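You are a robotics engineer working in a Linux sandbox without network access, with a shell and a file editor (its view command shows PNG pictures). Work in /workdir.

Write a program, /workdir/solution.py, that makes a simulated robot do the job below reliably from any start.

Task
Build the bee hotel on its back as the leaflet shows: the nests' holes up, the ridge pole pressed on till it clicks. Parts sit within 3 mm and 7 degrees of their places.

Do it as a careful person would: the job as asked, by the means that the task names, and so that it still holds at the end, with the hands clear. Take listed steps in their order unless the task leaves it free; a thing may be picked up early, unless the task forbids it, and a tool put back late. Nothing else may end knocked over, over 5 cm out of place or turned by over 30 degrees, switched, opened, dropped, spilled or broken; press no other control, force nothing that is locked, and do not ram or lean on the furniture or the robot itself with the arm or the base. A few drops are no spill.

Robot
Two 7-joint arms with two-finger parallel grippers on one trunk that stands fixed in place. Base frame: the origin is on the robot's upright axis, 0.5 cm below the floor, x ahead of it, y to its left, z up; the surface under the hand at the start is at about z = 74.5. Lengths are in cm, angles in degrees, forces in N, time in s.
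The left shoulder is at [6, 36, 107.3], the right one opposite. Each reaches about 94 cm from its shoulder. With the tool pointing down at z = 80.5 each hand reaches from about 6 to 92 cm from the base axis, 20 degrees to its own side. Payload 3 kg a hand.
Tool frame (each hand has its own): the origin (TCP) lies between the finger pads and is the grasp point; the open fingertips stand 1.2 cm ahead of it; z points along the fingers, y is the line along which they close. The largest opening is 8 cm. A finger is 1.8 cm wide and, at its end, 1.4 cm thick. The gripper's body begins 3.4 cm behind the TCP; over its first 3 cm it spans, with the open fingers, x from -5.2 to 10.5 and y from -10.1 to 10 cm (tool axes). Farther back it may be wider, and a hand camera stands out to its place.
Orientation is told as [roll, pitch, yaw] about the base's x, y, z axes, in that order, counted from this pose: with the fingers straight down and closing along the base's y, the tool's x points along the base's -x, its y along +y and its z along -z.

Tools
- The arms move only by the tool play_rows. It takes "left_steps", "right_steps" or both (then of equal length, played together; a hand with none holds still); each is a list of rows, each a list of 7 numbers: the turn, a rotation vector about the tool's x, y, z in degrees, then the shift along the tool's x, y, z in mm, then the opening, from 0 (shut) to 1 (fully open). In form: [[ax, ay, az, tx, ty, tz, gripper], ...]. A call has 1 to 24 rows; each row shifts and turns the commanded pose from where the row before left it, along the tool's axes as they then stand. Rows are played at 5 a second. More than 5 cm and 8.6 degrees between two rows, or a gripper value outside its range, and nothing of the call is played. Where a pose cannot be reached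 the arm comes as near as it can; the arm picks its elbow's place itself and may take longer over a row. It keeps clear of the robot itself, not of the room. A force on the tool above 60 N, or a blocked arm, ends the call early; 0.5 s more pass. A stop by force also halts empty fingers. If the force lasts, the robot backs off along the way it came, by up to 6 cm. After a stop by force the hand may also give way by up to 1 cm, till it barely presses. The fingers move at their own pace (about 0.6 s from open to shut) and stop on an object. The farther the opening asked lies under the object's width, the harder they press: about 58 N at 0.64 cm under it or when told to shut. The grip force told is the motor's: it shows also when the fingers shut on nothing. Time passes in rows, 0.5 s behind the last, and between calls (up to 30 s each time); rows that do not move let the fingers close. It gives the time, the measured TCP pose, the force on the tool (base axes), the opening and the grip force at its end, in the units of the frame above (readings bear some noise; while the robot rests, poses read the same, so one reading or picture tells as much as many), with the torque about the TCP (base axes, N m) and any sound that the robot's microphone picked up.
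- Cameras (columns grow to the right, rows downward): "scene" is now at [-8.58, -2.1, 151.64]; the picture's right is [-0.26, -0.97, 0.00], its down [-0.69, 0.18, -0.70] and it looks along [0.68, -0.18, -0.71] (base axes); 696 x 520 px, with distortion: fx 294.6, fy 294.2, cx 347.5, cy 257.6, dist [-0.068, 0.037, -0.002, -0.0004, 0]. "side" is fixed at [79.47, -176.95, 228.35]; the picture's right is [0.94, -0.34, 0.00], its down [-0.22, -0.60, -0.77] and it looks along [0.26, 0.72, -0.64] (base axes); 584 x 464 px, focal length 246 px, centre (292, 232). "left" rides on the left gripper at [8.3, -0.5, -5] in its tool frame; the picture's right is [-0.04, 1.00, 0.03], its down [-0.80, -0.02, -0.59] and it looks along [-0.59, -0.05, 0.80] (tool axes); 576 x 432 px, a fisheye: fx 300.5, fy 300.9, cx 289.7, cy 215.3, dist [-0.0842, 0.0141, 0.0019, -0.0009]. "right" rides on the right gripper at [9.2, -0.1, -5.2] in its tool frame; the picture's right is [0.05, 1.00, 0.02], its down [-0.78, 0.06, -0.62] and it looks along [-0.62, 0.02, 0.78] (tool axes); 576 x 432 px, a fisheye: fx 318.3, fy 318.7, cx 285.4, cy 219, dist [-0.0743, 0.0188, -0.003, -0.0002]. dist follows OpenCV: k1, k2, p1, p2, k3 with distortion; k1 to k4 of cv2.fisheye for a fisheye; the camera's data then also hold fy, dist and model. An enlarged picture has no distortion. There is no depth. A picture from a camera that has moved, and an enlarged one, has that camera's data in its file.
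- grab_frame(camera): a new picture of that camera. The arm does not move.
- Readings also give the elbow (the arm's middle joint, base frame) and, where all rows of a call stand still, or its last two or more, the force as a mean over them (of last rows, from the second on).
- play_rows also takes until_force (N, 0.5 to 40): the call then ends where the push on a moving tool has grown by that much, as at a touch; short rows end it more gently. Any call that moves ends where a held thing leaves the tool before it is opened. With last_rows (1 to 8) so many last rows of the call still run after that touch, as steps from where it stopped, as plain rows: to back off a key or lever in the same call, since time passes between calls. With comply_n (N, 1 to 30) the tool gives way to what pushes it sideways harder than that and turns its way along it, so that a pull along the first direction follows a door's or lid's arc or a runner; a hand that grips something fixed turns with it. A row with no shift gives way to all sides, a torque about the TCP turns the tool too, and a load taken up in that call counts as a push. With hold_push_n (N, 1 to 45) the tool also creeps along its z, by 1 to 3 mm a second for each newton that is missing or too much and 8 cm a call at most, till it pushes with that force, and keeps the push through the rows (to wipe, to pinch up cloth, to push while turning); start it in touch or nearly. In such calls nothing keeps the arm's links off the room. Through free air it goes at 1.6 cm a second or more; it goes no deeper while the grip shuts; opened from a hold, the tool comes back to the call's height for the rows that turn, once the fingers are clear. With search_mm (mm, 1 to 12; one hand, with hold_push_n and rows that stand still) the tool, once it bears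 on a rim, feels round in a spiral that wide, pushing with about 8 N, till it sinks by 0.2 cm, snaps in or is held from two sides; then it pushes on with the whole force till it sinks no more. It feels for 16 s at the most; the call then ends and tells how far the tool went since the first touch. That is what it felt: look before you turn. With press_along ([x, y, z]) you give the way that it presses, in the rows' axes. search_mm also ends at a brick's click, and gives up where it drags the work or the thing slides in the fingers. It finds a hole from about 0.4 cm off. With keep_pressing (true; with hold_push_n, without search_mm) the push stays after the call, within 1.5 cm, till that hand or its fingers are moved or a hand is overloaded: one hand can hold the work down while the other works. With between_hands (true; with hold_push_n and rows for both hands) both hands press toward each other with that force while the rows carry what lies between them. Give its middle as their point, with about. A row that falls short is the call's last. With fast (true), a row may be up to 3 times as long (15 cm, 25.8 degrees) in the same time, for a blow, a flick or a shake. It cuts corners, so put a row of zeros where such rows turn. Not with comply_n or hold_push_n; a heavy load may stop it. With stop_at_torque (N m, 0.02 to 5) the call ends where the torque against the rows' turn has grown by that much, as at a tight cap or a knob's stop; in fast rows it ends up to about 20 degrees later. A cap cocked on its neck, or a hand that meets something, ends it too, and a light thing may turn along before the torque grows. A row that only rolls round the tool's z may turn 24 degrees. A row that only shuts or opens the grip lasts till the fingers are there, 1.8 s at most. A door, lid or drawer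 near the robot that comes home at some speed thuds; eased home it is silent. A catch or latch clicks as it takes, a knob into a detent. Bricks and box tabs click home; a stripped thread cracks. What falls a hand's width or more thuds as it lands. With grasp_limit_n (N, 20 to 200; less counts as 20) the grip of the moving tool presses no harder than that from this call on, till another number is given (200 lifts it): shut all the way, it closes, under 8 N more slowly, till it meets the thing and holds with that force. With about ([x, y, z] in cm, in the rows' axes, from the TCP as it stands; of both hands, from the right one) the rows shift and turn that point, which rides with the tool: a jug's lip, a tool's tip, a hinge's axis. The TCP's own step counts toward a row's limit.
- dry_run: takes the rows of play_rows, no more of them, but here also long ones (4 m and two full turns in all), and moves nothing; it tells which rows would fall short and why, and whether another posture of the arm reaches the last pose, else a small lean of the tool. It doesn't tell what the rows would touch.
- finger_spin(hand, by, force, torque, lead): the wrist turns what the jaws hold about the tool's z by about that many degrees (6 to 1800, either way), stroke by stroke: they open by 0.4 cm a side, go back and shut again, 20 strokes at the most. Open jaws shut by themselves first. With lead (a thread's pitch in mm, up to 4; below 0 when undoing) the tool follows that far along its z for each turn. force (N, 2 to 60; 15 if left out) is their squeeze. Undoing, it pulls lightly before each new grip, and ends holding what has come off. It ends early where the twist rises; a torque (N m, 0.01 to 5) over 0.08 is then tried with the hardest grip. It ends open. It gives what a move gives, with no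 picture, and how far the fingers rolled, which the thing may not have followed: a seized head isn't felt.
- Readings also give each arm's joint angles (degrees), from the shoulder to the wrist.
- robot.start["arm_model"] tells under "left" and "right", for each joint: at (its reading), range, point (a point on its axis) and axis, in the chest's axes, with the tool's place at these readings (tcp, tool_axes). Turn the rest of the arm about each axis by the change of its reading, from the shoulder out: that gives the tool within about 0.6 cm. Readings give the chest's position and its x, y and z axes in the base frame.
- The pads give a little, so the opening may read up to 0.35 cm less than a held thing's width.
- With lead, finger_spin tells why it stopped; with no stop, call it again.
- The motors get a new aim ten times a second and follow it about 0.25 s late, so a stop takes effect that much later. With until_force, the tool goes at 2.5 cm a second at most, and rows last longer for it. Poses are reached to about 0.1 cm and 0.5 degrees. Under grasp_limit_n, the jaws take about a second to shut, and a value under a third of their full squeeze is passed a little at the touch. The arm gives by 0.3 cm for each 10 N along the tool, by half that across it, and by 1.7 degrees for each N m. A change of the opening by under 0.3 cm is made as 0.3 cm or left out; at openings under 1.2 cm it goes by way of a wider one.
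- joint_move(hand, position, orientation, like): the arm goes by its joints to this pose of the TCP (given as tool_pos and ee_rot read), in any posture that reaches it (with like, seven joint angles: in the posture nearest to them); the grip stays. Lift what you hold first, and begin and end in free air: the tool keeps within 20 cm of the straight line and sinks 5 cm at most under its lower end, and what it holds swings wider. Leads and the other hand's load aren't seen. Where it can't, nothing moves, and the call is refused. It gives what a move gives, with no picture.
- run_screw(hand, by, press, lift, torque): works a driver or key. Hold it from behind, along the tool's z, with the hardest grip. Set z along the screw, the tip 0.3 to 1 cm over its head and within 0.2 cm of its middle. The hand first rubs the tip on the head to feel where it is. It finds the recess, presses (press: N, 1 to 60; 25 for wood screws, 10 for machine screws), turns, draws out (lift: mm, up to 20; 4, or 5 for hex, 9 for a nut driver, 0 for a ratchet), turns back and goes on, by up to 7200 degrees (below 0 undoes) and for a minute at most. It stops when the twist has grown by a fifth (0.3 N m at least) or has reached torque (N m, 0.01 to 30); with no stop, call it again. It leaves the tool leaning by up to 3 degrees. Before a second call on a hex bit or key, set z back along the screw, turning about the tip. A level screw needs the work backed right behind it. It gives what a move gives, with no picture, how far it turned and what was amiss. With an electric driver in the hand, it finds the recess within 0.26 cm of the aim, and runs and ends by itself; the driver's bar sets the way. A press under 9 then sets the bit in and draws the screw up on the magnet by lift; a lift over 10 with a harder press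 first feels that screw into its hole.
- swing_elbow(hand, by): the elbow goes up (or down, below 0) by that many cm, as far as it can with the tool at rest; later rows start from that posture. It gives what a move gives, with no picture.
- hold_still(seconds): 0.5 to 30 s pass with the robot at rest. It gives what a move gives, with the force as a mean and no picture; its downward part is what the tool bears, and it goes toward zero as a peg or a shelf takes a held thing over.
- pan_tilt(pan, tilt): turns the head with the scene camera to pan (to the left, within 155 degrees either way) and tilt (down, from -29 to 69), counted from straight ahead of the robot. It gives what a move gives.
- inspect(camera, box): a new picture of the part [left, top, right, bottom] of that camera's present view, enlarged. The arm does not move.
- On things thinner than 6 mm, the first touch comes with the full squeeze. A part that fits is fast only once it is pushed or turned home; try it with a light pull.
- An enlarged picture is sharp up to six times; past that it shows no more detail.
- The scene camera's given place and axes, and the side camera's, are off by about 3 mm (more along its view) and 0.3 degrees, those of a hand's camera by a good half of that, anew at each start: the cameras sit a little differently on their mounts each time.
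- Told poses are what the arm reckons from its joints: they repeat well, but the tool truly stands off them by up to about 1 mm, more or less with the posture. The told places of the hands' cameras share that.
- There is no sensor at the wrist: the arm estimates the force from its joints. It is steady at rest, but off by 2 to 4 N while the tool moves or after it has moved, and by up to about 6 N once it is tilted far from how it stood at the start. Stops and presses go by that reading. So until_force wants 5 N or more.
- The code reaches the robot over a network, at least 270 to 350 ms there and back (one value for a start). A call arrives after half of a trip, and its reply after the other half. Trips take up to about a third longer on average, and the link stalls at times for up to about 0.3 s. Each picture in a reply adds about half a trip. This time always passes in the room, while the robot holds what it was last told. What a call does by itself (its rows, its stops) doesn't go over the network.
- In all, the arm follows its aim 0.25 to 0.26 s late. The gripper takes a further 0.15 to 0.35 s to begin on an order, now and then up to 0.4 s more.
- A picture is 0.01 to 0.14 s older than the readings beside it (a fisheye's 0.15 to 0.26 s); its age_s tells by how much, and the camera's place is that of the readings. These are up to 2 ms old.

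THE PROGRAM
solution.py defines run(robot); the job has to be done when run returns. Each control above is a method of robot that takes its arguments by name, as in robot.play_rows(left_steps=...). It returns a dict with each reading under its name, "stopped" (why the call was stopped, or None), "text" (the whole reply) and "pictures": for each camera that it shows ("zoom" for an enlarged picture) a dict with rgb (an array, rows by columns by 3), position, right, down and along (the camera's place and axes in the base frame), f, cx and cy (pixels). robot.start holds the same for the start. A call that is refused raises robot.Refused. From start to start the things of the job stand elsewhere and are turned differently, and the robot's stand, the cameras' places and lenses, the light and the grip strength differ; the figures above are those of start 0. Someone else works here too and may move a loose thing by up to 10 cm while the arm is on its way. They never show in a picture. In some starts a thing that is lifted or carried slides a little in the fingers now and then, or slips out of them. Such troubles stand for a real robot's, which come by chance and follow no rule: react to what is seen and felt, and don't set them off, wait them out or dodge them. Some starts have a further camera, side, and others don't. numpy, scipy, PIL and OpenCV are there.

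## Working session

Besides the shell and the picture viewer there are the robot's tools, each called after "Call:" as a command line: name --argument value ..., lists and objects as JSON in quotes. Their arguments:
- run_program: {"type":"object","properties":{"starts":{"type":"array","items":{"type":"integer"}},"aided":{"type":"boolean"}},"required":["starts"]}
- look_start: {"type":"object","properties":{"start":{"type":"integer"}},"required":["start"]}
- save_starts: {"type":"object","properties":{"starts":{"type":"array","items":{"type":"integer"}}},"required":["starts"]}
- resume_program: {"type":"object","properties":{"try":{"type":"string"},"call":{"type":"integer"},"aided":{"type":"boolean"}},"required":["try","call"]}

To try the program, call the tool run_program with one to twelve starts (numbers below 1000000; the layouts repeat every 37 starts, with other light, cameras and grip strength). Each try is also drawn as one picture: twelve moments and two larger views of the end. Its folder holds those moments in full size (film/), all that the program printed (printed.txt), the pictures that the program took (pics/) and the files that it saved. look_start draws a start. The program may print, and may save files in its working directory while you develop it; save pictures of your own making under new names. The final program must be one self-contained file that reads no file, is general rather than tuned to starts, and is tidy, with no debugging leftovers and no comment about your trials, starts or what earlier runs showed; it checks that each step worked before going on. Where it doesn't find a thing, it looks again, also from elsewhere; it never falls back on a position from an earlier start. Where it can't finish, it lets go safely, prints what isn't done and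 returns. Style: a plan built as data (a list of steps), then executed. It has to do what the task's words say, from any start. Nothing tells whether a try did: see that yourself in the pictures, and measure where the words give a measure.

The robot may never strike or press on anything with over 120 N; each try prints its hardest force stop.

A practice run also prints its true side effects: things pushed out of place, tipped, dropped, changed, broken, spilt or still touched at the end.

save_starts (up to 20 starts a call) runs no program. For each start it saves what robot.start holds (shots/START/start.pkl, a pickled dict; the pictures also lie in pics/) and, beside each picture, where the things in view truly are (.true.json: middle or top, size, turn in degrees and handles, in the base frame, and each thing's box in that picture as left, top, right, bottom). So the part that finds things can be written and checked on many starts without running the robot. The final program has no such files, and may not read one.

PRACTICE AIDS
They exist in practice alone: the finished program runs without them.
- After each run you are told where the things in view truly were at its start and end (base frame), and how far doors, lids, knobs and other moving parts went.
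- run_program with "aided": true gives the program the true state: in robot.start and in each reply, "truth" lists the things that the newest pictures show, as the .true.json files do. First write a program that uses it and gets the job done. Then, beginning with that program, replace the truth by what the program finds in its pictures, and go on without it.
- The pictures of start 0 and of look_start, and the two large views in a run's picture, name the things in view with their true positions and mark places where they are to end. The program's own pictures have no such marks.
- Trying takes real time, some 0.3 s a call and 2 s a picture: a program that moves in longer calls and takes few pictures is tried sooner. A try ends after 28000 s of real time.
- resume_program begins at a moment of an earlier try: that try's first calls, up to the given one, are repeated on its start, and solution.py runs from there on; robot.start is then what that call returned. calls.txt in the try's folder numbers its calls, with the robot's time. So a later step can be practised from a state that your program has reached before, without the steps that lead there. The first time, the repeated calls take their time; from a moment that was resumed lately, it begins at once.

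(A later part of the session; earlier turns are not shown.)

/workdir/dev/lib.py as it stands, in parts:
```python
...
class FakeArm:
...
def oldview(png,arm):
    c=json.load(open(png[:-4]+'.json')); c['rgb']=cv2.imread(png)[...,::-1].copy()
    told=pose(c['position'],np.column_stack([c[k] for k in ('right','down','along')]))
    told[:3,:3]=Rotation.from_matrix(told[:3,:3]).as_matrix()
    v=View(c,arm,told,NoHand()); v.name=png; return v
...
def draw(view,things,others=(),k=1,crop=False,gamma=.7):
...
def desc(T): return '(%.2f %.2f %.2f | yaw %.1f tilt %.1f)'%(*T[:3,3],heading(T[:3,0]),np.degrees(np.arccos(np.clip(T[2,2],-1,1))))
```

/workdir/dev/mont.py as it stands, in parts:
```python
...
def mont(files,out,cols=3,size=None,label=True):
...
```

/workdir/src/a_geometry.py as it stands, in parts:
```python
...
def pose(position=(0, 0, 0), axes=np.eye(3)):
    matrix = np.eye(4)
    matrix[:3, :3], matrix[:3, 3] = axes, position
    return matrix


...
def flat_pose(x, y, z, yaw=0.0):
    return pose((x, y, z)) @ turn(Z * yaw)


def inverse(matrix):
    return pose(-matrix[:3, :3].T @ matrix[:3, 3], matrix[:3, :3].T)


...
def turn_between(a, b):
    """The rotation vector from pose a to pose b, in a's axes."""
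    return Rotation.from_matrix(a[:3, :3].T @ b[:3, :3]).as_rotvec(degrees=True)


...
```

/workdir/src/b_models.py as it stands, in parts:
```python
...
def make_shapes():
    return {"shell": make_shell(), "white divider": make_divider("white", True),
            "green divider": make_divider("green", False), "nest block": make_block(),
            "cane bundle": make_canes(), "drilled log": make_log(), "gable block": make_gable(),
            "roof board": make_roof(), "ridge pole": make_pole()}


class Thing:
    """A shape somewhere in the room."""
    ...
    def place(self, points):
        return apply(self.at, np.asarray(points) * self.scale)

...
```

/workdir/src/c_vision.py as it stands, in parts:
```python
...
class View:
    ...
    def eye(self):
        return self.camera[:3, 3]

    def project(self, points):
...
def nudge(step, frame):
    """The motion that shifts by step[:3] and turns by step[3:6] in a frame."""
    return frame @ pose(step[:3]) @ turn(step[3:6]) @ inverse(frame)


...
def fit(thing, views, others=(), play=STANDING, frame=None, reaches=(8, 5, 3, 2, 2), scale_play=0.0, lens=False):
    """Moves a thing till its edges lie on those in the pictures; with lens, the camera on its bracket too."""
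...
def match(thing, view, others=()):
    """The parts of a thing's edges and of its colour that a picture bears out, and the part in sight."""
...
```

```bash
cd /workdir && cat src/c_vision.py src/d_arm.py dev/lib.py dev/t1.py dev/base0.py dev/tri.py
```

```text
# ---------------------------------------------------------------------------- pictures

COLOURS = {
    "red": lambda r, g, b: (r > 1.75 * g) & (r > 1.5 * b),
    "green": lambda r, g, b: (g > 1.2 * r) & (g > 1.03 * b),
    "blue": lambda r, g, b: (b > 1.4 * r) & (b > 1.12 * g),
    "yellow": lambda r, g, b: (g > 1.9 * b) & (g > 0.55 * r) & (g < 1.2 * r),
    "straw": lambda r, g, b: (g > 1.2 * b) & (g > 0.6 * r) & (g < 1.25 * r),
    "wood": lambda r, g, b: (r > 1.08 * b) & (r > 0.95 * g) & (r < 2.3 * g),
    "white": lambda r, g, b: (np.minimum(np.minimum(r, g), b) > np.maximum(0.7 * np.maximum(np.maximum(r, g), b), 70)),
}

# How far a fit may stray from its first guess: along x, y, z (cm) and about them (degrees).
STANDING = (1.0, 1.0, 0.08, 0.1, 0.1, 10.0)
LOOSELY = (1.0, 1.0, 1.0, 8.0, 8.0, 10.0)
LENS_PLAY = (0.2, 0.2, 0.25, 0.25, 0.25, 0.25)


def sample(image, pixels):
    """The image's values at pixels of any leading shape, interpolated."""
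    flat = pixels.reshape(-1, 2).astype(np.float32)
    padded = np.pad(flat, ((0, -len(flat) % 1024 or 1024), (0, 0))).reshape(-1, 1024, 2)
    values = cv2.remap(image, padded, None, cv2.INTER_LINEAR, borderMode=cv2.BORDER_REPLICATE)
    return values.reshape(-1, *image.shape[2:])[:len(flat)].reshape(*pixels.shape[:-1], *image.shape[2:])


def slopes(image):
    return [cv2.Sobel(image, cv2.CV_32F, *order, scale=1 / 8) for order in ((1, 0), (0, 1))]


class View:
    """A picture from a hand's camera."""

    def __init__(self, picture, arm, tool, hand):
        self.picture, self.arm, self.tool, self.hand = picture, arm, tool, hand
        told = pose(picture["position"], np.column_stack([picture[key] for key in ("right", "down", "along")]))
        self.mount = inverse(tool) @ told
        self.image = cv2.GaussianBlur(np.asarray(picture["rgb"], np.float32), (0, 0), 0.8)
        self.grain = float(np.percentile(np.linalg.norm(slopes(self.image)[0], axis=2), 40)) + 0.2

    @property
    def camera(self):
        return self.tool @ self.arm.lens_fix @ self.mount

    @property
    def eye(self):
        return self.camera[:3, 3]

    def project(self, points):
        data = self.picture
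        local = apply(inverse(self.camera), points)
        if data.get("model") == "fisheye":
            across = np.maximum(np.hypot(local[..., 0], local[..., 1]), 1e-9)
            angle = np.minimum(np.arctan2(across, local[..., 2]), 1.45)
            factor = angle * np.polyval([*data["dist"][::-1], 1], angle ** 2) / across
        else:
            factor = 1 / np.maximum(local[..., 2], 0.1)
        return local[..., :2] * factor[..., None] * (data["f"], data.get("fy", data["f"])) + (data["cx"], data["cy"])

    def frames(self, pixels, margin=4):
        rows, columns = self.image.shape[:2]
        inside = np.all((pixels > margin) & (pixels < (columns - 1 - margin, rows - 1 - margin)), axis=-1)
        if self.picture.get("model") == "fisheye":
            inside &= np.linalg.norm(pixels - (self.picture["cx"], self.picture["cy"]), axis=-1) < 0.97 * self.picture["f"]
        return inside

    def sees(self, points, things):
        seen, eye = self.frames(self.project(points)), self.eye
        for thing in [self.hand, *things]:
            seen[seen] = ~thing.hides(eye, points[seen])
        return seen

    def edges(self, thing, others):
        """The edges of a thing that should show here: points and directions in its own frame."""
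        points, directions, side_a, side_b = thing.shape.edges.transpose(1, 0, 2)
        rays = apply(inverse(thing.at), self.eye) / thing.scale - points
        per_cm = self.picture["f"] / np.sum(rays ** 2, axis=1)
        wide_a, wide_b = (np.sum(side * rays, axis=1) * per_cm for side in (side_a, side_b))
        mark = ~side_b.any(axis=1)
        crease = (np.minimum(wide_a, wide_b) > 4) & (np.sum(unit(side_a) * unit(side_b), axis=1) < 0.8)
        shows = np.where(mark, wide_a > 3, crease | (wide_a * wide_b < 0))
        shows &= np.abs(np.sum(unit(rays) * directions, axis=1)) < 0.97
        shows[shows] = self.sees(thing.place(points[shows]), [thing, *others])
        return points[shows], directions[shows]

    def trace(self, points, directions):
        """Where edges fall in the picture, and their normals there."""
        pixels = self.project(points)
        ways = unit(self.project(points + 0.01 * directions) - pixels)
        return pixels, ways[..., ::-1] * (1, -1)

    def nearest_edges(self, pixels, normals, reach):
        """How far along each normal the picture has an edge, and how clear that is (0 to 1)."""
        steps = np.arange(-reach - 1, reach + 1.01, 0.5)
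        line = pixels[:, None] + steps[:, None] * normals[:, None]
        sideways = (normals[:, ::-1] * (1.5, -1.5))[:, None]
        profile = sum(sample(self.image, line + k * sideways) for k in (-1, 0, 1)) / 3
        slope = np.linalg.norm(profile[:, 2:] - profile[:, :-2], axis=2)
        before, here, after = slope[:, :-2], slope[:, 1:-1], slope[:, 2:]
        clear = here ** 2 / (here ** 2 + (2.5 * self.grain) ** 2) * ((here >= before) & (here > after))
        best = np.arange(len(pixels)), (clear * here ** 0.35 * np.exp(-(steps[2:-2] / reach) ** 2)).argmax(axis=1)
        bend = np.minimum(before[best] - 2 * here[best] + after[best], -1e-6)
        return steps[2:-2][best[1]] + np.clip((before[best] - after[best]) / bend, -1, 1) / 4, clear[best]

    def agreement(self, pixels, normals, blur=0.5):
        """How well the picture's slopes run along these normals (0 to 1 for each)."""
        dx, dy = slopes(cv2.GaussianBlur(self.image, (0, 0), blur))
        xx, yy, xy = (np.einsum("ijk,ijk->ij", a, b) for a, b in ((dx, dx), (dy, dy), (dx, dy)))
        field = np.dstack([xx - yy, 2 * xy]) / (xx + yy + np.float32((2.0 * self.grain) ** 2))[..., None]
        found = sample(field, pixels)
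        nx, ny = normals[..., 0], normals[..., 1]
        return np.maximum(found[..., 0] * (nx * nx - ny * ny) + found[..., 1] * 2 * nx * ny, 0) ** 2 * self.frames(pixels)

    def plan_view(self, height, corner, cells, cell):
        """The picture laid flat on a level plane, and which of its cells are in sight."""
        x, y = np.meshgrid(*(corner[k] + cell * np.arange(cells[k]) for k in (0, 1)))
        points = np.dstack([x, y, np.full(x.shape, height)])
        pixels = self.project(points)
        blur = 0.4 * cell * self.picture["f"] / (self.eye[2] - height)
        return sample(cv2.GaussianBlur(self.image, (0, 0), blur), pixels), self.frames(pixels)


def nudge(step, frame):
    """The motion that shifts by step[:3] and turns by step[3:6] in a frame."""
    return frame @ pose(step[:3]) @ turn(step[3:6]) @ inverse(frame)


def levers(points, pulls, frame):
    """How the points' offsets in the picture change with a nudge in this frame."""
    return np.c_[pulls @ frame[:3, :3], np.radians(np.cross(points - frame[:3, 3], pulls) @ frame[:3, :3])]


def fit(thing, views, others=(), play=STANDING, frame=None, reaches=(8, 5, 3, 2, 2), scale_play=0.0, lens=False):
    """Moves a thing till its edges lie on those in the pictures; with lens, the camera on its bracket too."""
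    frame = pose(thing.middle) if frame is None else frame
    stiffness = 1 / np.maximum(np.r_[play, scale_play, np.multiply(LENS_PLAY, lens)], 1e-6) ** 2
    total = np.zeros(13)
    for reach in reaches:
        rows, offsets, clears, spreads = [], [], [], []
        for view in views:
            points, directions = view.edges(thing, others)
            points = thing.place(points)
            pixels, normals = view.trace(points, directions @ thing.at[:3, :3].T)
            offset, clear = view.nearest_edges(pixels, normals, reach)
            pulls = np.column_stack([np.sum((view.project(points + 0.01 * axis) - pixels) * normals, axis=1) / 0.01
                                     for axis in (X, Y, Z)])
            rows.append(np.c_[levers(points, pulls, frame), np.sum(pulls * (points - thing.at[:3, 3]), axis=1),
                              -levers(points, pulls, view.camera)])
            offsets.append(offset)
            clears.append(clear)
            spreads.append(np.hypot(0.5, 0.02 * np.linalg.norm(pulls, axis=1)))
        rows, offsets, clears, spreads = map(np.concatenate, (rows, offsets, clears, spreads))
        step = np.zeros(13)
        for width in np.geomspace(reach, 1.0, 5):
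            weights = clears / (3 * spreads) ** 2 / (1 + ((offsets - rows @ step) / (width * spreads)) ** 2)
            step = np.linalg.solve(rows.T * weights @ rows + np.diag(stiffness),
                                   rows.T @ (weights * offsets) - stiffness * total)
        total += step
        thing.at = nudge(step, frame) @ thing.at
        thing.scale *= 1 + step[6]
        if lens:
            arm = views[0].arm
            arm.lens_fix = nudge(step[7:], arm.lens_fix @ views[0].mount) @ arm.lens_fix


Match = namedtuple("Match", "edges colour share")


def match(thing, view, others=()):
    """The parts of a thing's edges and of its colour that a picture bears out, and the part in sight."""
    points, directions = view.edges(thing, others)
    skin = thing.skin[::max(1, len(thing.shape.skin) // 400)]
    skin = skin[~thing.hides(view.eye, skin)]
    seen = view.sees(skin, others)
    if len(points) < 12 or seen.sum() < 8:
        return Match(0.0, 0.0, 0.0)
    pixels, normals = view.trace(thing.place(points), directions @ thing.at[:3, :3].T)
    offsets, clear = view.nearest_edges(pixels, normals, 4)
    slack = np.hypot(1.0, 0.05 * view.picture["f"] / np.linalg.norm(thing.place(points) - view.eye, axis=1))
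    found = (np.abs(offsets) < slack) & (clear > 0.4) & (view.agreement(pixels, normals) > 0.2)
    tinted = COLOURS[thing.shape.colour](*(sample(view.image, view.project(skin[seen])) + 2).T)
    return Match(found.mean(), tinted.mean(), seen.mean())


def best_guesses(thing, view, others, guesses, count, blur=1.5):
    """Those of the poses, all near the thing's own, at which its edges suit the picture best."""
    points, directions = view.edges(thing, others)
    if len(points) < 12:
        return []
    stride = max(1, len(points) // 120)
    guesses = np.array(guesses)
    axes = guesses[:, :3, :3].transpose(0, 2, 1)
    pixels, normals = view.trace(points[::stride] * thing.scale @ axes + guesses[:, None, :3, 3], directions[::stride] @ axes)
    chosen = []
    for index in np.argsort(-view.agreement(pixels, normals, blur).mean(axis=1))[:60 * count]:
        if len(chosen) < count and all(np.abs(pixels[index] - pixels[other]).max() > 6 for other in chosen):
            chosen.append(index)
    return list(guesses[chosen])


def spot_standing(shape, view, foot, scales, area, count):
    """Poses and scales at which the top face of an upright part may show: (score, pose, scale), best first."""
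    radius = np.linalg.norm(shape.outline[:, 0], axis=1).max()
    cell = 0.12 if radius < 3 else 0.2 if radius < 8 else 0.3
    cells = [fft.next_fast_len(int(length / cell)) for length in area[1] - area[0]]
    image, seen = view.plan_view(foot + shape.size[2] * np.mean(scales), area[0], cells, cell)
    light = {"red": (1, 0, 0), "green": (-0.5, 1.5, 0), "blue": (0, 0, 1), "white": (0, 0, 1)}.get(shape.colour, (0.6, 0.4, 0))
    dx, dy = slopes(np.log(np.maximum(image @ np.float32(light), 0) + 12))
    tint = cv2.dilate(COLOURS[shape.colour](*(image + 2).transpose(2, 0, 1)).astype(np.uint8), np.ones((5, 5)))
    spectrum = fft.fft2(((dx + 1j * dy) / (np.hypot(dx, dy) + 0.05) * seen * tint).astype(np.complex64))
    points, normals = (shape.outline @ (1, 1j)).T
    period = 90 if radius > 8 else shape.period
    best, choice = np.zeros(image.shape[:2], np.float32), np.zeros(image.shape[:2], int)
    trials = list(itertools.product(scales, np.arange(0, period, np.degrees(1.6 * cell / radius))))
    for index, (scale, yaw) in enumerate(trials):
        spin = np.exp(1j * np.radians(yaw))
        at = np.round(points * spin * scale / cell)
        template = np.zeros(spectrum.shape, np.complex64)
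        np.add.at(template, (at.imag.astype(int), at.real.astype(int)), normals * spin / len(points))
        score = fft.ifft2(spectrum * fft.fft2(template).conj()).real
        choice[score > best] = index
        best = np.maximum(best, score)
    spots = []
    while len(spots) < count and best.max() > 0.25:
        row, column = np.unravel_index(best.argmax(), best.shape)
        scale, yaw = trials[choice[row, column]]
        spots.append((best[row, column], flat_pose(*(area[0] + cell * np.array([column, row])), foot, yaw), scale))
        taken = (shape.outline[:, 0] @ (1, 1j)) * np.exp(1j * np.radians(yaw)) / cell + complex(column, row)
        cv2.fillConvexPoly(best, cv2.convexHull(np.c_[taken.real, taken.imag].astype(np.int32)), 0)
    return spots


# ---------------------------------------------------------------------------- the arms

POINTING_DOWN = np.diag([-1.0, 1.0, -1.0, 1.0])
FINGERTIP = 1.2
FULL_OPENING = 8.0


def hand_boxes(opening):
    """The fingers, the hand's body and the wrist as (low corner, high corner) in the tool frame."""
    half = opening / 2
    finger = [((-0.9, half, -0.55), (0.9, half + 1.4, FINGERTIP)),
              ((-1.0, half + 0.3, -1.3), (1.0, half + 1.95, -0.55)),
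              ((-1.1, half + 0.8, -3.4), (1.1, half + 2.65, -1.3))]
    other = [((low[0], -high[1], low[2]), (high[0], -low[1], high[2])) for low, high in finger]
    body = [((-2.3, -10.2, -10.5), (2.3, 10.2, -3.4)), ((-5.3, -2.0, -7.5), (-2.3, 2.0, -3.6)),
            ((-4.6, -8.6, -24.0), (4.6, 8.6, -10.0))]
    return np.array(finger + other + body)


class Hand:
    """The hand as something that hides things from its own camera."""

    def __init__(self, tool, opening):
        self.tool, self.opening = tool, opening

    def hides(self, eye, points):
        eye = apply(inverse(self.tool), eye)
        rays = apply(inverse(self.tool), points) - eye
        sides = np.vstack([np.eye(3), -np.eye(3)])
        return np.any([pierced(np.c_[sides, np.r_[-high, low] - np.tile((0.15, 0.02, 0.15), 2)], eye, rays)
                       for low, high in hand_boxes(self.opening)[:7]], axis=0)


import glob,json,sys,time,os,pickle,types
sys.path.insert(0,'/workdir/dev')
from mont import mont
for _f in sorted(glob.glob('/workdir/src/[a-y]_*.py')): exec(compile(open(_f).read(),_f,'exec'))
np.set_printoptions(precision=2,suppress=True,linewidth=160)
class FakeArm:
    def __init__(s): s.lens_fix=np.eye(4)
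class NoHand:
    def hides(s,e,p): return np.zeros(len(p),bool)
def oldview(png,arm):
    c=json.load(open(png[:-4]+'.json')); c['rgb']=cv2.imread(png)[...,::-1].copy()
    told=pose(c['position'],np.column_stack([c[k] for k in ('right','down','along')]))
    told[:3,:3]=Rotation.from_matrix(told[:3,:3]).as_matrix()
    v=View(c,arm,told,NoHand()); v.name=png; return v
def truth(s):
    seen={}
    for f in glob.glob(f'/workdir/shots/{s%37}/pics/*.true.json'):
        for t in json.load(open(f))['things']: seen[(t['name'],tuple(t['centre']))]=t
    return list(seen.values())
def draw(view,things,others=(),k=1,crop=False,gamma=.7):
    im=(255*(np.asarray(view.picture['rgb'])/255.)**gamma).astype('uint8')
    im=cv2.resize(im,None,fx=k,fy=k,interpolation=cv2.INTER_CUBIC); al=[]
    for t in things:
        p,d=view.edges(t,[o for o in [*things,*others] if o is not t])
        if not len(p): continue
        px,n=view.trace(t.place(p),d@t.at[:3,:3].T); off,cl=view.nearest_edges(px,n,4)
        for q,o,c in zip(px,off,cl):
            cv2.circle(im,tuple(np.round(((q+.5)*k-.5)*16).astype(int).tolist()),18,(0,255,255) if abs(o)<1.2 and c>.4 else (255,0,255),-1,cv2.LINE_AA,4)
        al.append(px)
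    if crop and al:
        a=np.vstack(al)*k; c=(a.min(0)+a.max(0))/2; r=np.ptp(a,axis=0).max()/2+12*k
        im=cv2.getRectSubPix(im,(int(2*r),int(2*r)),tuple(map(float,c)))
    return im
def desc(T): return '(%.2f %.2f %.2f | yaw %.1f tilt %.1f)'%(*T[:3,3],heading(T[:3,0]),np.degrees(np.arccos(np.clip(T[2,2],-1,1))))
from lib import *
t0=time.time(); S=make_shapes(); print('shapes',time.time()-t0,{k:(len(s.edges),len(s.skin)) for k,s in S.items()})
D='/workdir/runs/004_start0/pics/%03d_zoom.png'
R=FakeArm()
V=[oldview(D%n,R) for n in (17,20,22,25,27,30)]
sh=Thing('shell',S['shell'],flat_pose(64.6,-27.9,74.53,100)@pose((0,-3.46,0)),1.0)
t0=time.time(); fit(sh,V,play=(1,1,1,.1,.1,5),reaches=(12,8,5,3,3,2,2),scale_play=.05,lens=True)
print(time.time()-t0,desc(sh.at),sh.scale,R.lens_fix[:3,3],turn_between(np.eye(4),R.lens_fix),desc(sh.at@pose((0,3.46,0))))
print([np.round(match(sh,v),2) for v in V])
mont([draw(v,[sh]) for v in V],'/workdir/pics/m.png',3)
import numpy as np, pickle, time
from scipy.spatial.transform import Rotation as Rot
DOWN = np.diag([-1., 1., -1.])
def R_of(rpy): return Rot.from_euler('xyz', rpy, degrees=True).as_matrix() @ DOWN
def rpy_of(R): return Rot.from_matrix(R @ DOWN).as_euler('xyz', degrees=True)
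def Rz(a): return Rot.from_euler('z', a, degrees=True).as_matrix()
def Ry(a): return Rot.from_euler('y', a, degrees=True).as_matrix()
class X:
    def __init__(s, robot):
        s.r = robot; s.last = robot.start; s.log=[]
        s.cam = {}
        for h in ('left','right'):
            if h not in robot.start['pictures']: continue
            p,R = s.pose(h); c = robot.start['pictures'][h]
            s.cam[h] = (R.T@(c['position']-p), R.T@np.array([c['right'],c['down'],c['along']]).T)
    def pose(s,h): return np.array(s.last[h+'_tool_pos']), R_of(s.last[h+'_ee_rot'])
    def move(s,h,p1,R1,g=1.0,step=4.0,**kw):
        p0,R0 = s.pose(h); p1=np.array(p1,float)
        rv = Rot.from_matrix(R0.T@R1).as_rotvec(degrees=True)
        n = int(max(1,np.ceil(np.linalg.norm(p1-p0)/step),np.ceil(np.linalg.norm(rv)/8)))
        rows=[]; R=R0
        for i in range(n):
            rows.append([*map(float,rv/n),*map(float,R.T@(p1-p0)*10/n),g]); R=R@Rot.from_rotvec(rv/n,degrees=True).as_matrix()
        for i in range(0,n,24):
            s.last = s.r.play_rows(**{h+'_steps':rows[i:i+24]},**kw)
        p,R=s.pose(h)
        print('move',h,np.round(p1,2),'err',np.round(p-p1,2),np.round(Rot.from_matrix(R1.T@R).as_rotvec(degrees=True),2),s.last['stopped'],s.last['t'],s.last[h+'_force'],list(s.last['pictures']))
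    def look(s,h,target,dist,yaw,tilt):
        # camera looks at target from tilt off the vertical
        cp,cR = s.cam[h]
        a = np.degrees(np.arctan2(-cR[0,2],cR[2,2]))
        R = Rz(yaw)@Ry(a-tilt)@DOWN
        c = np.array(target)-R@cR[:,2]*dist
        s.move(h,c-R@cp,R)
    def zoom(s,h,k,cx=288,cy=216):
        o=s.r.inspect(camera=h,box=[cx-288/k,cy-216/k,cx+288/k,cy+216/k])
        z=o['pictures']['zoom']; print('zoom',z['rgb'].shape,z['f'],z['cx'],z['cy'],list(o))
        return o
import json,numpy as np,cv2
D='/workdir/runs/004_start0/pics/'
def cam(n):
    c=json.load(open(D+'%03d_zoom.json'%n)); c['R']=np.array([c['right'],c['down'],c['along']]).T; c['p']=np.array(c['position']); c['im']=cv2.imread(D+'%03d_zoom.png'%n); return c
def ray(c,u,v): d=c['R']@np.array([(u-c['cx'])/c['f'],(v-c['cy'])/c['f'],1]); return d/np.linalg.norm(d)
def tri(obs):
    A=np.zeros((3,3));b=np.zeros(3)
    for n,u,v in obs:
        c=cam(n); d=ray(c,u,v); M=np.eye(3)-np.outer(d,d); A+=M;b+=M@c['p']
    return np.linalg.solve(A,b)
def ortho(c,o,ex,ey,w,h,res):
    xs=np.arange(-w,w,res);ys=np.arange(h,-h,-res)
    P=np.array(o)+xs[None,:,None]*np.array(ex)+ys[:,None,None]*np.array(ey)
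    q=(P-c['p'])@c['R']; u=q[...,0]/q[...,2]*c['f']+c['cx']; v=q[...,1]/q[...,2]*c['f']+c['cy']
    im=cv2.remap(c['im'],u.astype('f4'),v.astype('f4'),cv2.INTER_CUBIC); im=(255*(im/255.)**.6).astype('uint8')
    for x in range(-int(w),int(w)+1):
        for y in range(-int(h),int(h)+1): cv2.circle(im,(int(round((x+w)/res)),int(round((h-y)/res))),2 if x*y==0 else 1,(255,255,0),-1)
    return im
def ax(a): a=np.radians(a); return np.array([np.cos(a),np.sin(a),0]),np.array([-np.sin(a),np.cos(a),0])
if __name__=='__main__':
    k=576/500
    ex,ey=ax(100); o=np.array([64.6,-27.9,74.53])
    def T(name,*obs):
        p=tri([(n,(u%500)*k,(v%500)*k) for n,u,v in obs])-o; print(name,np.round([p@ex,p@ey,p[2]],2))
    T('apexpeg',(17,257,58),(20,762,62),(22,1428,146),(25,1563,155),(30,750,746))
    T('roofpeg in',(17,195,89),(20,687,98),(22,1358,116),(25,1568,222),(30,666,787))
    T('roofpeg in',(17,316,96),(20,830,106),(22,1426,215),(25,1626,121),(30,826,797))
    T('gabpeg',(17,201,139),(20,696,154),(22,1316,157),(25,1617,242),(30,675,855))
    T('gabpeg',(17,303,146),(20,813,162),(22,1374,236),(25,1669,160),(30,812,863))
    T('roofpeg out',(20,941,182),(22,1420,324),(25,1755,58))
    T('apex plate',(17,255,46),(20,764,16),(30,750,717))
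    T('rim corner',(17,80,152),(20,566,197),(22,1219,79),(25,1585,352),(27,31,557))
    T('rim corner',(17,423,172),(20,938,217),(22,1413,348),(25,1760,79),(27,475,585))
    T('rim corner',(20,598,437),(22,1172,475)) 
    T('eave',(20,973,172),(25,1790,12))
    a=ortho(cam(27),o+[0,0,5.8],ex,ey,12,12,.03); b=ortho(cam(20),o+[0,0,1.2]+6*ey,ex,ey,12,6,.03)
    ex,ey=ax(29); g=ortho(cam(50),[80.1,11.7,78.93],ex,ey,8,4,.02)
    ex,ey=ax(69); d=ortho(cam(55),np.array([50.2,2.4,77.55])+.3*ey,ex,[0,0,1],8,4,.02)
    d2=ortho(cam(53),np.array([52.1,1.7,79.75]),ex,ey,8,4,.02)
    cv2.imwrite('/workdir/pics/m.png',np.vstack([np.hstack([a,np.vstack([b,g])]),np.hstack([d,d2])]))
```

```bash
cd /workdir && cat runs/004_start0/pics/017_zoom.json; echo; cat runs/004_start0/pics/020_zoom.json; echo; cat start0/pics/000_right.json; echo; python3 -c "
import json,numpy as np
c=json.load(open('runs/004_start0/pics/017_zoom.json'))
R=np.array([c['right'],c['down'],c['along']]).T
print(R.T@R, np.linalg.det(R))
"; cat shots/0/pics/000_scene.true.json | head -c 2500
```

```text
{"position": [64.62, -28.39, 108.02], "right": [-0.2287, 0.9733, 0.0166], "down": [0.9735, 0.2287, 0.0064], "along": [0.0025, 0.0176, -0.9998], "f": 670.8, "cx": 280.6, "cy": 296.0, "age_s": 0.183}
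{"position": [47.73, -31.33, 102.63], "right": [-0.2259, 0.9739, -0.0208], "down": [0.7974, 0.1971, 0.5703], "along": [0.5596, 0.1122, -0.8212], "f": 670.8, "cx": 280.6, "cy": 296.0, "age_s": 0.167}
{"position": [32.01, -32.65, 112.0], "right": [-0.0541, 0.9982, -0.0229], "down": [0.7807, 0.0566, 0.6223], "along": [0.6226, 0.0159, -0.7825], "f": 318.3, "cx": 285.4, "cy": 219.0, "fy": 318.7, "dist": [-0.0743, 0.0188, -0.003, -0.0002], "model": "fisheye", "age_s": 0.188}
[[ 9.9989214e-01  6.0500000e-05 -3.8350000e-05]
 [ 6.0500000e-05  1.0000469e+00  6.0150000e-05]
 [-3.8350000e-05  6.0150000e-05  9.9991605e-01]] 0.99992753803
{"time_s": 0.0, "things": [{"name": "bee hotel shell", "centre": [64.6, -27.9, 77.4], "size": [21.9, 23.4, 5.8], "yaw": 100.0, "tilt": 0, "foot_top_z": [74.5, 80.3], "box": [330, 218, 395, 275]}, {"name": "slotted divider", "centre": [50.2, 2.4, 77.5], "size": [14.6, 0.6, 4.4], "yaw": 69.0, "tilt": 0, "foot_top_z": [75.3, 79.7], "box": [260, 289, 308, 302]}, {"name": "slotted divider", "centre": [54.0, 1.0, 77.5], "size": [14.6, 0.6, 4.4], "yaw": 69.0, "tilt": 0, "foot_top_z": [75.3, 79.7], "box": [263, 279, 309, 292]}, {"name": "slotted divider", "centre": [57.8, -0.5, 77.5], "size": [14.6, 0.6, 4.4], "yaw": 69.0, "tilt": 0, "foot_top_z": [75.3, 79.7], "box": [267, 269, 312, 283]}, {"name": "slotted divider", "centre": [61.5, -1.9, 77.5], "size": [14.6, 0.6, 4.4], "yaw": 69.0, "tilt": 0, "foot_top_z": [75.3, 79.7], "box": [271, 261, 314, 274]}, {"name": "drilled log", "centre": [44.5, -64.5, 77.7], "size": [4.0, 4.0, 6.4], "yaw": -57.0, "tilt": 0, "foot_top_z": [74.5, 81.0], "box": [473, 256, 490, 277]}, {"name": "cane bundle", "centre": [48.8, -13.3, 77.7], "size": [4.0, 4.0, 6.4], "yaw": -7.0, "tilt": 0, "foot_top_z": [74.5, 81.0], "box": [327, 277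, 340, 299]}, {"name": "drilled log", "centre": [44.6, -28.7, 77.7], "size": [4.0, 4.0, 6.4], "yaw": -12.0, "tilt": 0, "foot_top_z": [74.5, 81.0], "box": [377, 277, 391, 299]}, {"name": "cane bundle", "centre": [73.8, -49.2, 77.7], "size": [4.0, 4.0, 6.4], "yaw": -16.0, "tilt": 0, "foot_top_z": [74.5, 81.0], "box": [401, 214, 413, 231]}, {"name": "slotted nest block", "centre": [46.7, -46.2, 77.7], "size": [4.0, 4.0, 6.4], "yaw": -14.0, "tilt": 0, "foot_top_z": [74.5, 81.0], "box": [423, 262, 440, 283]}, {"name": "cane bundle", "centre": [51.3, -36.5, 77.7], "size": [4.0, 4.0, 6.4], "yaw": -16.0, "tilt": 0, "foot_top_z": [74.5, 81.0], "box": [392, 258, 406, 279]}, {"name": "drilled log", "centre": [58.3, -43.3, 77.7], "size": [4.0, 4.0, 6.4], "yaw": -16.0, "tilt": 0, "foot_top_z": [74.5, 81.0], "box": [403, 241, 416, 261]}, {"name": "cane bundle", "centre": [55.5, -56.2, 77.7], "size": [4.0, 4.0, 6.4], "yaw": 17.0, "tilt": 0, "foot_top_z": [74.5, 81.0], "box": [438, 239, 453, 259]}, {"name": "drilled log", "centre": [64.0, -54.0, 77.7], "size": [4.0, 4.0, 6.4], "yaw": -37.0, "tilt": 0, "foot_top_z": [74.5, 81.0], "box": [423, 226, 436, 245]}, {"name": "gable block", "centre": [80.1, 11.7, 76.7], "size": [14.5, 4.1, 4.4], "yaw": 29.0, "tilt": 0, "foot_top_z": [74.5, 78.9], "box": [243, 225, 266, 252]}, {"name":
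```

```bash
cd /workdir/dev && cat mont.py && cat > t1.py <<'E'
from lib import *
t0=time.time(); S=make_shapes(); print('shapes',time.time()-t0,{k:(len(s.edges),len(s.skin)) for k,s in S.items()})
D='/workdir/runs/004_start0/pics/%03d_zoom.png'
R=FakeArm()
V=[oldview(D%n,R) for n in (17,20,22,25,27,30)]
sh=Thing('shell',S['shell'],flat_pose(64.6,-27.9,74.53,100)@pose((0,-3.46,0)),1.0)
print(V[0].camera, V[0].project(sh.place([(0,13.85,3.9)])))
mont([draw(v,[sh]) for v in V],'/workdir/pics/m.png',3)
for r in (12,8,5):
    fit(sh,V,play=(1,1,1,.1,.1,5),reaches=(r,),scale_play=.05,lens=True)
    print(desc(sh.at),sh.scale,R.lens_fix[:3,3],turn_between(np.eye(4),R.lens_fix),desc(sh.at@pose((0,3.46,0))))
print([np.round(match(sh,v),2) for v in V])
E
python3 t1.py
```

```text
import sys
from PIL import Image, ImageDraw
def mont(files,out,cols=3,size=None,label=True):
    ims=[Image.open(f).convert('RGB') if isinstance(f,str) else Image.fromarray(f) for f in files]
    if size: ims=[im.resize((size,int(size*im.size[1]/im.size[0])),Image.LANCZOS) for im in ims]
    W=max(i.size[0] for i in ims);H=max(i.size[1] for i in ims)
    m=Image.new('RGB',(W*min(cols,len(ims)),H*((len(ims)+cols-1)//cols)))
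    d=ImageDraw.Draw(m)
    for i,im in enumerate(ims):
        m.paste(im,((i%cols)*W,(i//cols)*H))
        if label and isinstance(files[i],str): d.text(((i%cols)*W+3,(i//cols)*H+3),files[i].replace('runs/','').replace('pics/','')[-34:],fill=(0,255,255))
    m.save(out)
if __name__=='__main__':
    mont(sys.argv[3:],'/workdir/pics/m.png',int(sys.argv[1]),int(sys.argv[2]))
shapes 0.12991642951965332 {'shell': (1037, 8682), 'white divider': (288, 878), 'green divider': (288, 878), 'nest block': (296, 522), 'cane bundle': (380, 410), 'drilled log': (560, 570), 'gable block': (322, 776), 'roof board': (248, 808), 'ridge pole': (572, 436)}
[[ -0.23   0.97   0.    64.62]
 [  0.97   0.23   0.02 -28.39]
 [  0.02   0.01  -1.   108.02]
 [  0.     0.     0.     1.  ]] [[293.64  58.2 ]]
(68.09 -27.22 74.57 | yaw 100.3 tilt 0.1) 1.0065825387889604 [ 0.14 -0.15 -0.31] [-0.03 -0.39 -0.44] (64.69 -27.84 74.57 | yaw 100.3 tilt 0.1)
(68.11 -27.29 74.58 | yaw 99.9 tilt 0.3) 0.9983704132480826 [ 0.05 -0.12 -0.12] [ 0.06 -0.32 -0.08] (64.70 -27.88 74.59 | yaw 99.9 tilt 0.3)
(68.11 -27.32 74.58 | yaw 99.7 tilt 0.4) 0.9926753318660417 [ 0.   -0.1   0.05] [ 0.09 -0.29  0.2 ] (64.70 -27.90 74.59 | yaw 99.7 tilt 0.4)
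[array([0.77, 0.96, 0.99]), array([0.81, 0.99, 1.  ]), array([0.66, 1.  , 0.95]), array([0.83, 0.96, 0.97]), array([0.79, 0.91, 0.94]), array([0.32, 0.81, 0.45])]
```

View /workdir/pics/m.png

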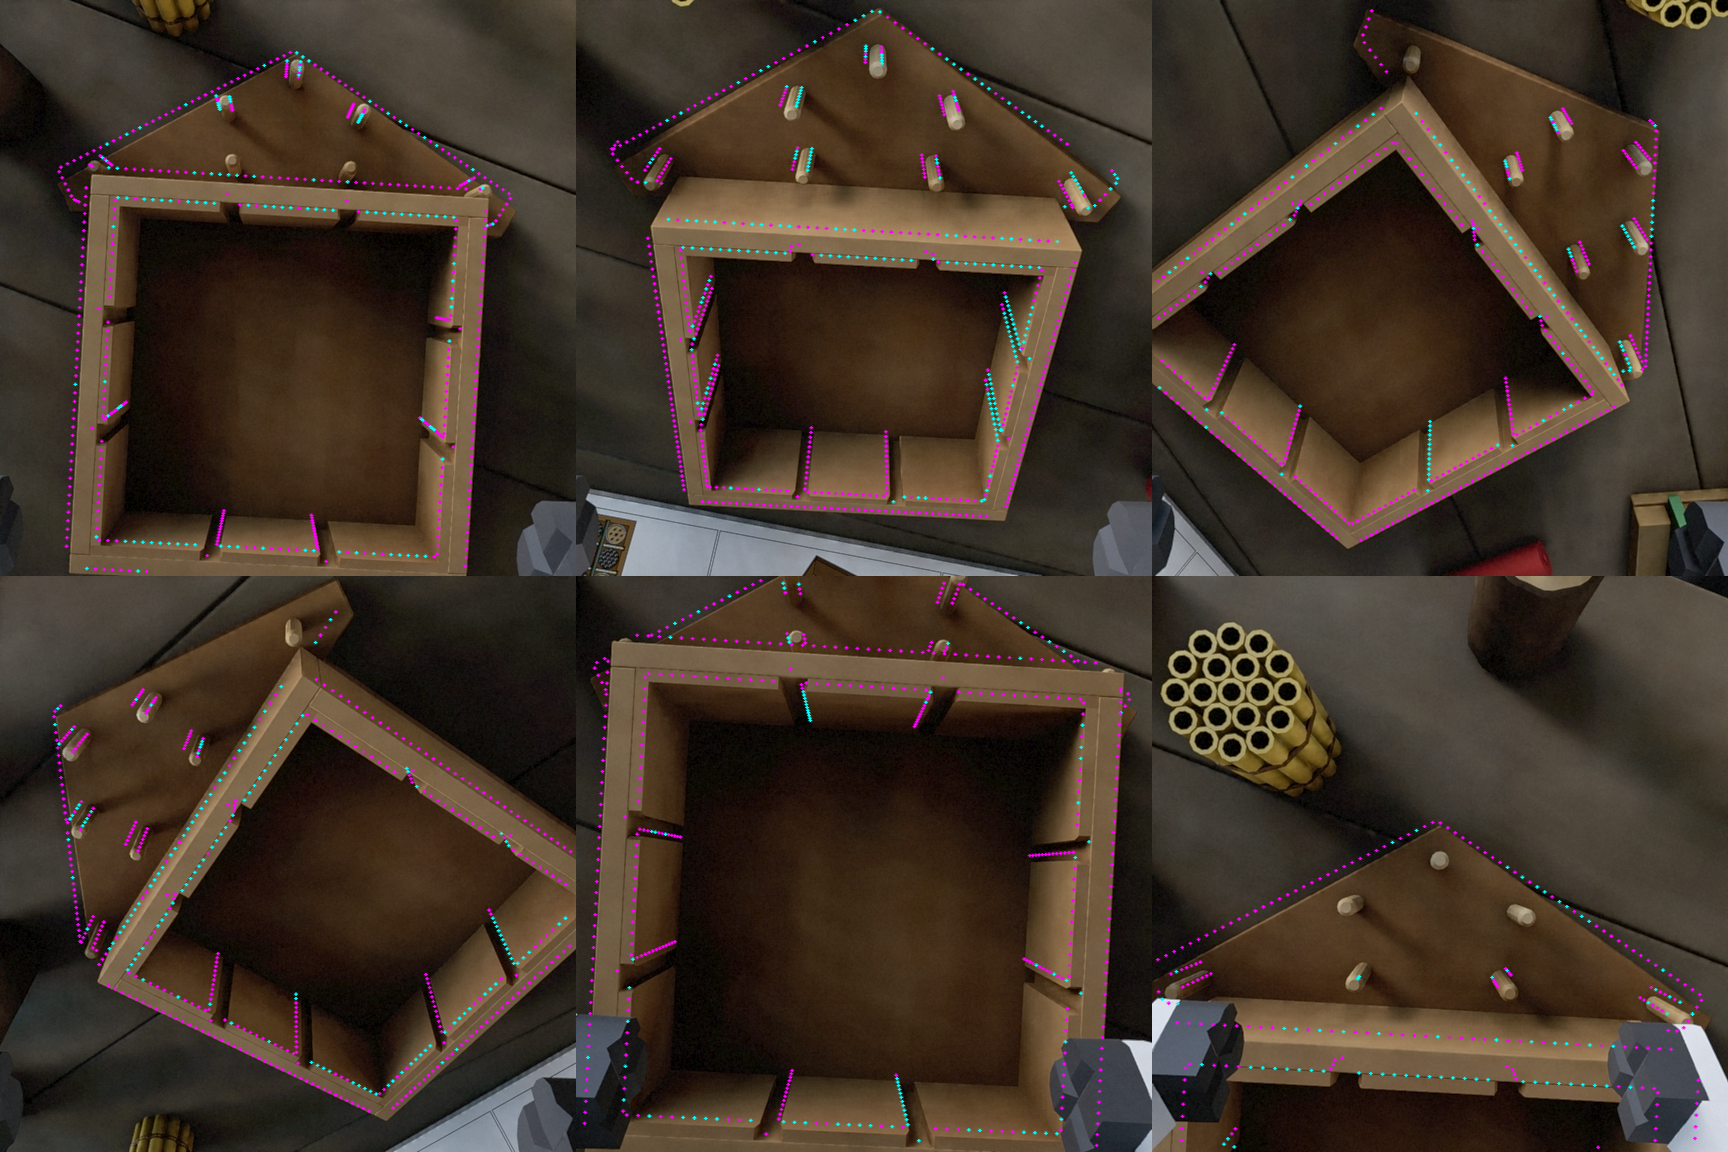

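```bash
cd /workdir && python3 - <<'E'
s=open('src/c_vision.py').read()
s=s.replace('''        told = pose(picture["position"], np.column_stack([picture[key] for key in ("right", "down", "along")]))
        self.mount = inverse(tool) @ told
''','''        axes = Rotation.from_matrix(np.column_stack([picture[key] for key in ("right", "down", "along")]))
        self.mount = inverse(tool) @ pose(picture["position"], axes.as_matrix())
''')
s=s.replace('''arm.lens_fix = nudge(step[7:], arm.lens_fix @ views[0].mount) @ arm.lens_fix''','''arm.lens_fix = arm.lens_fix @ nudge(step[7:], views[0].mount)''')
open('src/c_vision.py','w').write(s)
E
cd dev && cat > t1.py <<'E'
from lib import *
S=make_shapes()
D='/workdir/runs/004_start0/pics/%03d_zoom.png'
R=FakeArm()
V=[oldview(D%n,R) for n in (17,20,22,25,27,30)]
sh=Thing('shell',S['shell'],flat_pose(64.6,-27.9,74.53,100)@pose((0,-3.46,0)),1.0)
for i in range(2):
    t0=time.time();fit(sh,V,play=(1,1,1,.1,.1,5),reaches=(12,8,5,3,3,2,2)[4*i:],scale_play=.05,lens=True)
    print(time.time()-t0,desc(sh.at),sh.scale,R.lens_fix[:3,3],turn_between(np.eye(4),R.lens_fix),desc(sh.at@pose((0,3.46,0))))
print([np.round(match(sh,v),2) for v in V])
mont([draw(v,[sh]) for v in V],'/workdir/pics/m.png',3)
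E
python3 t1.py
```

```text
0.29453587532043457 (68.10 -27.33 74.61 | yaw 99.6 tilt 0.2) 0.9852202055874408 [-0.01 -0.15  0.23] [ 0.03 -0.28  0.25] (64.69 -27.91 74.62 | yaw 99.6 tilt 0.2)
0.10924458503723145 (68.10 -27.33 74.60 | yaw 99.6 tilt 0.2) 0.9853546887582855 [-0.   -0.13  0.24] [ 0.06 -0.29  0.27] (64.68 -27.91 74.61 | yaw 99.6 tilt 0.2)
[array([0.77, 0.96, 0.99]), array([0.8 , 0.99, 1.  ]), array([0.77, 1.  , 0.95]), array([0.81, 0.97, 0.97]), array([0.79, 0.91, 0.94]), array([0.51, 0.76, 0.45])]
```

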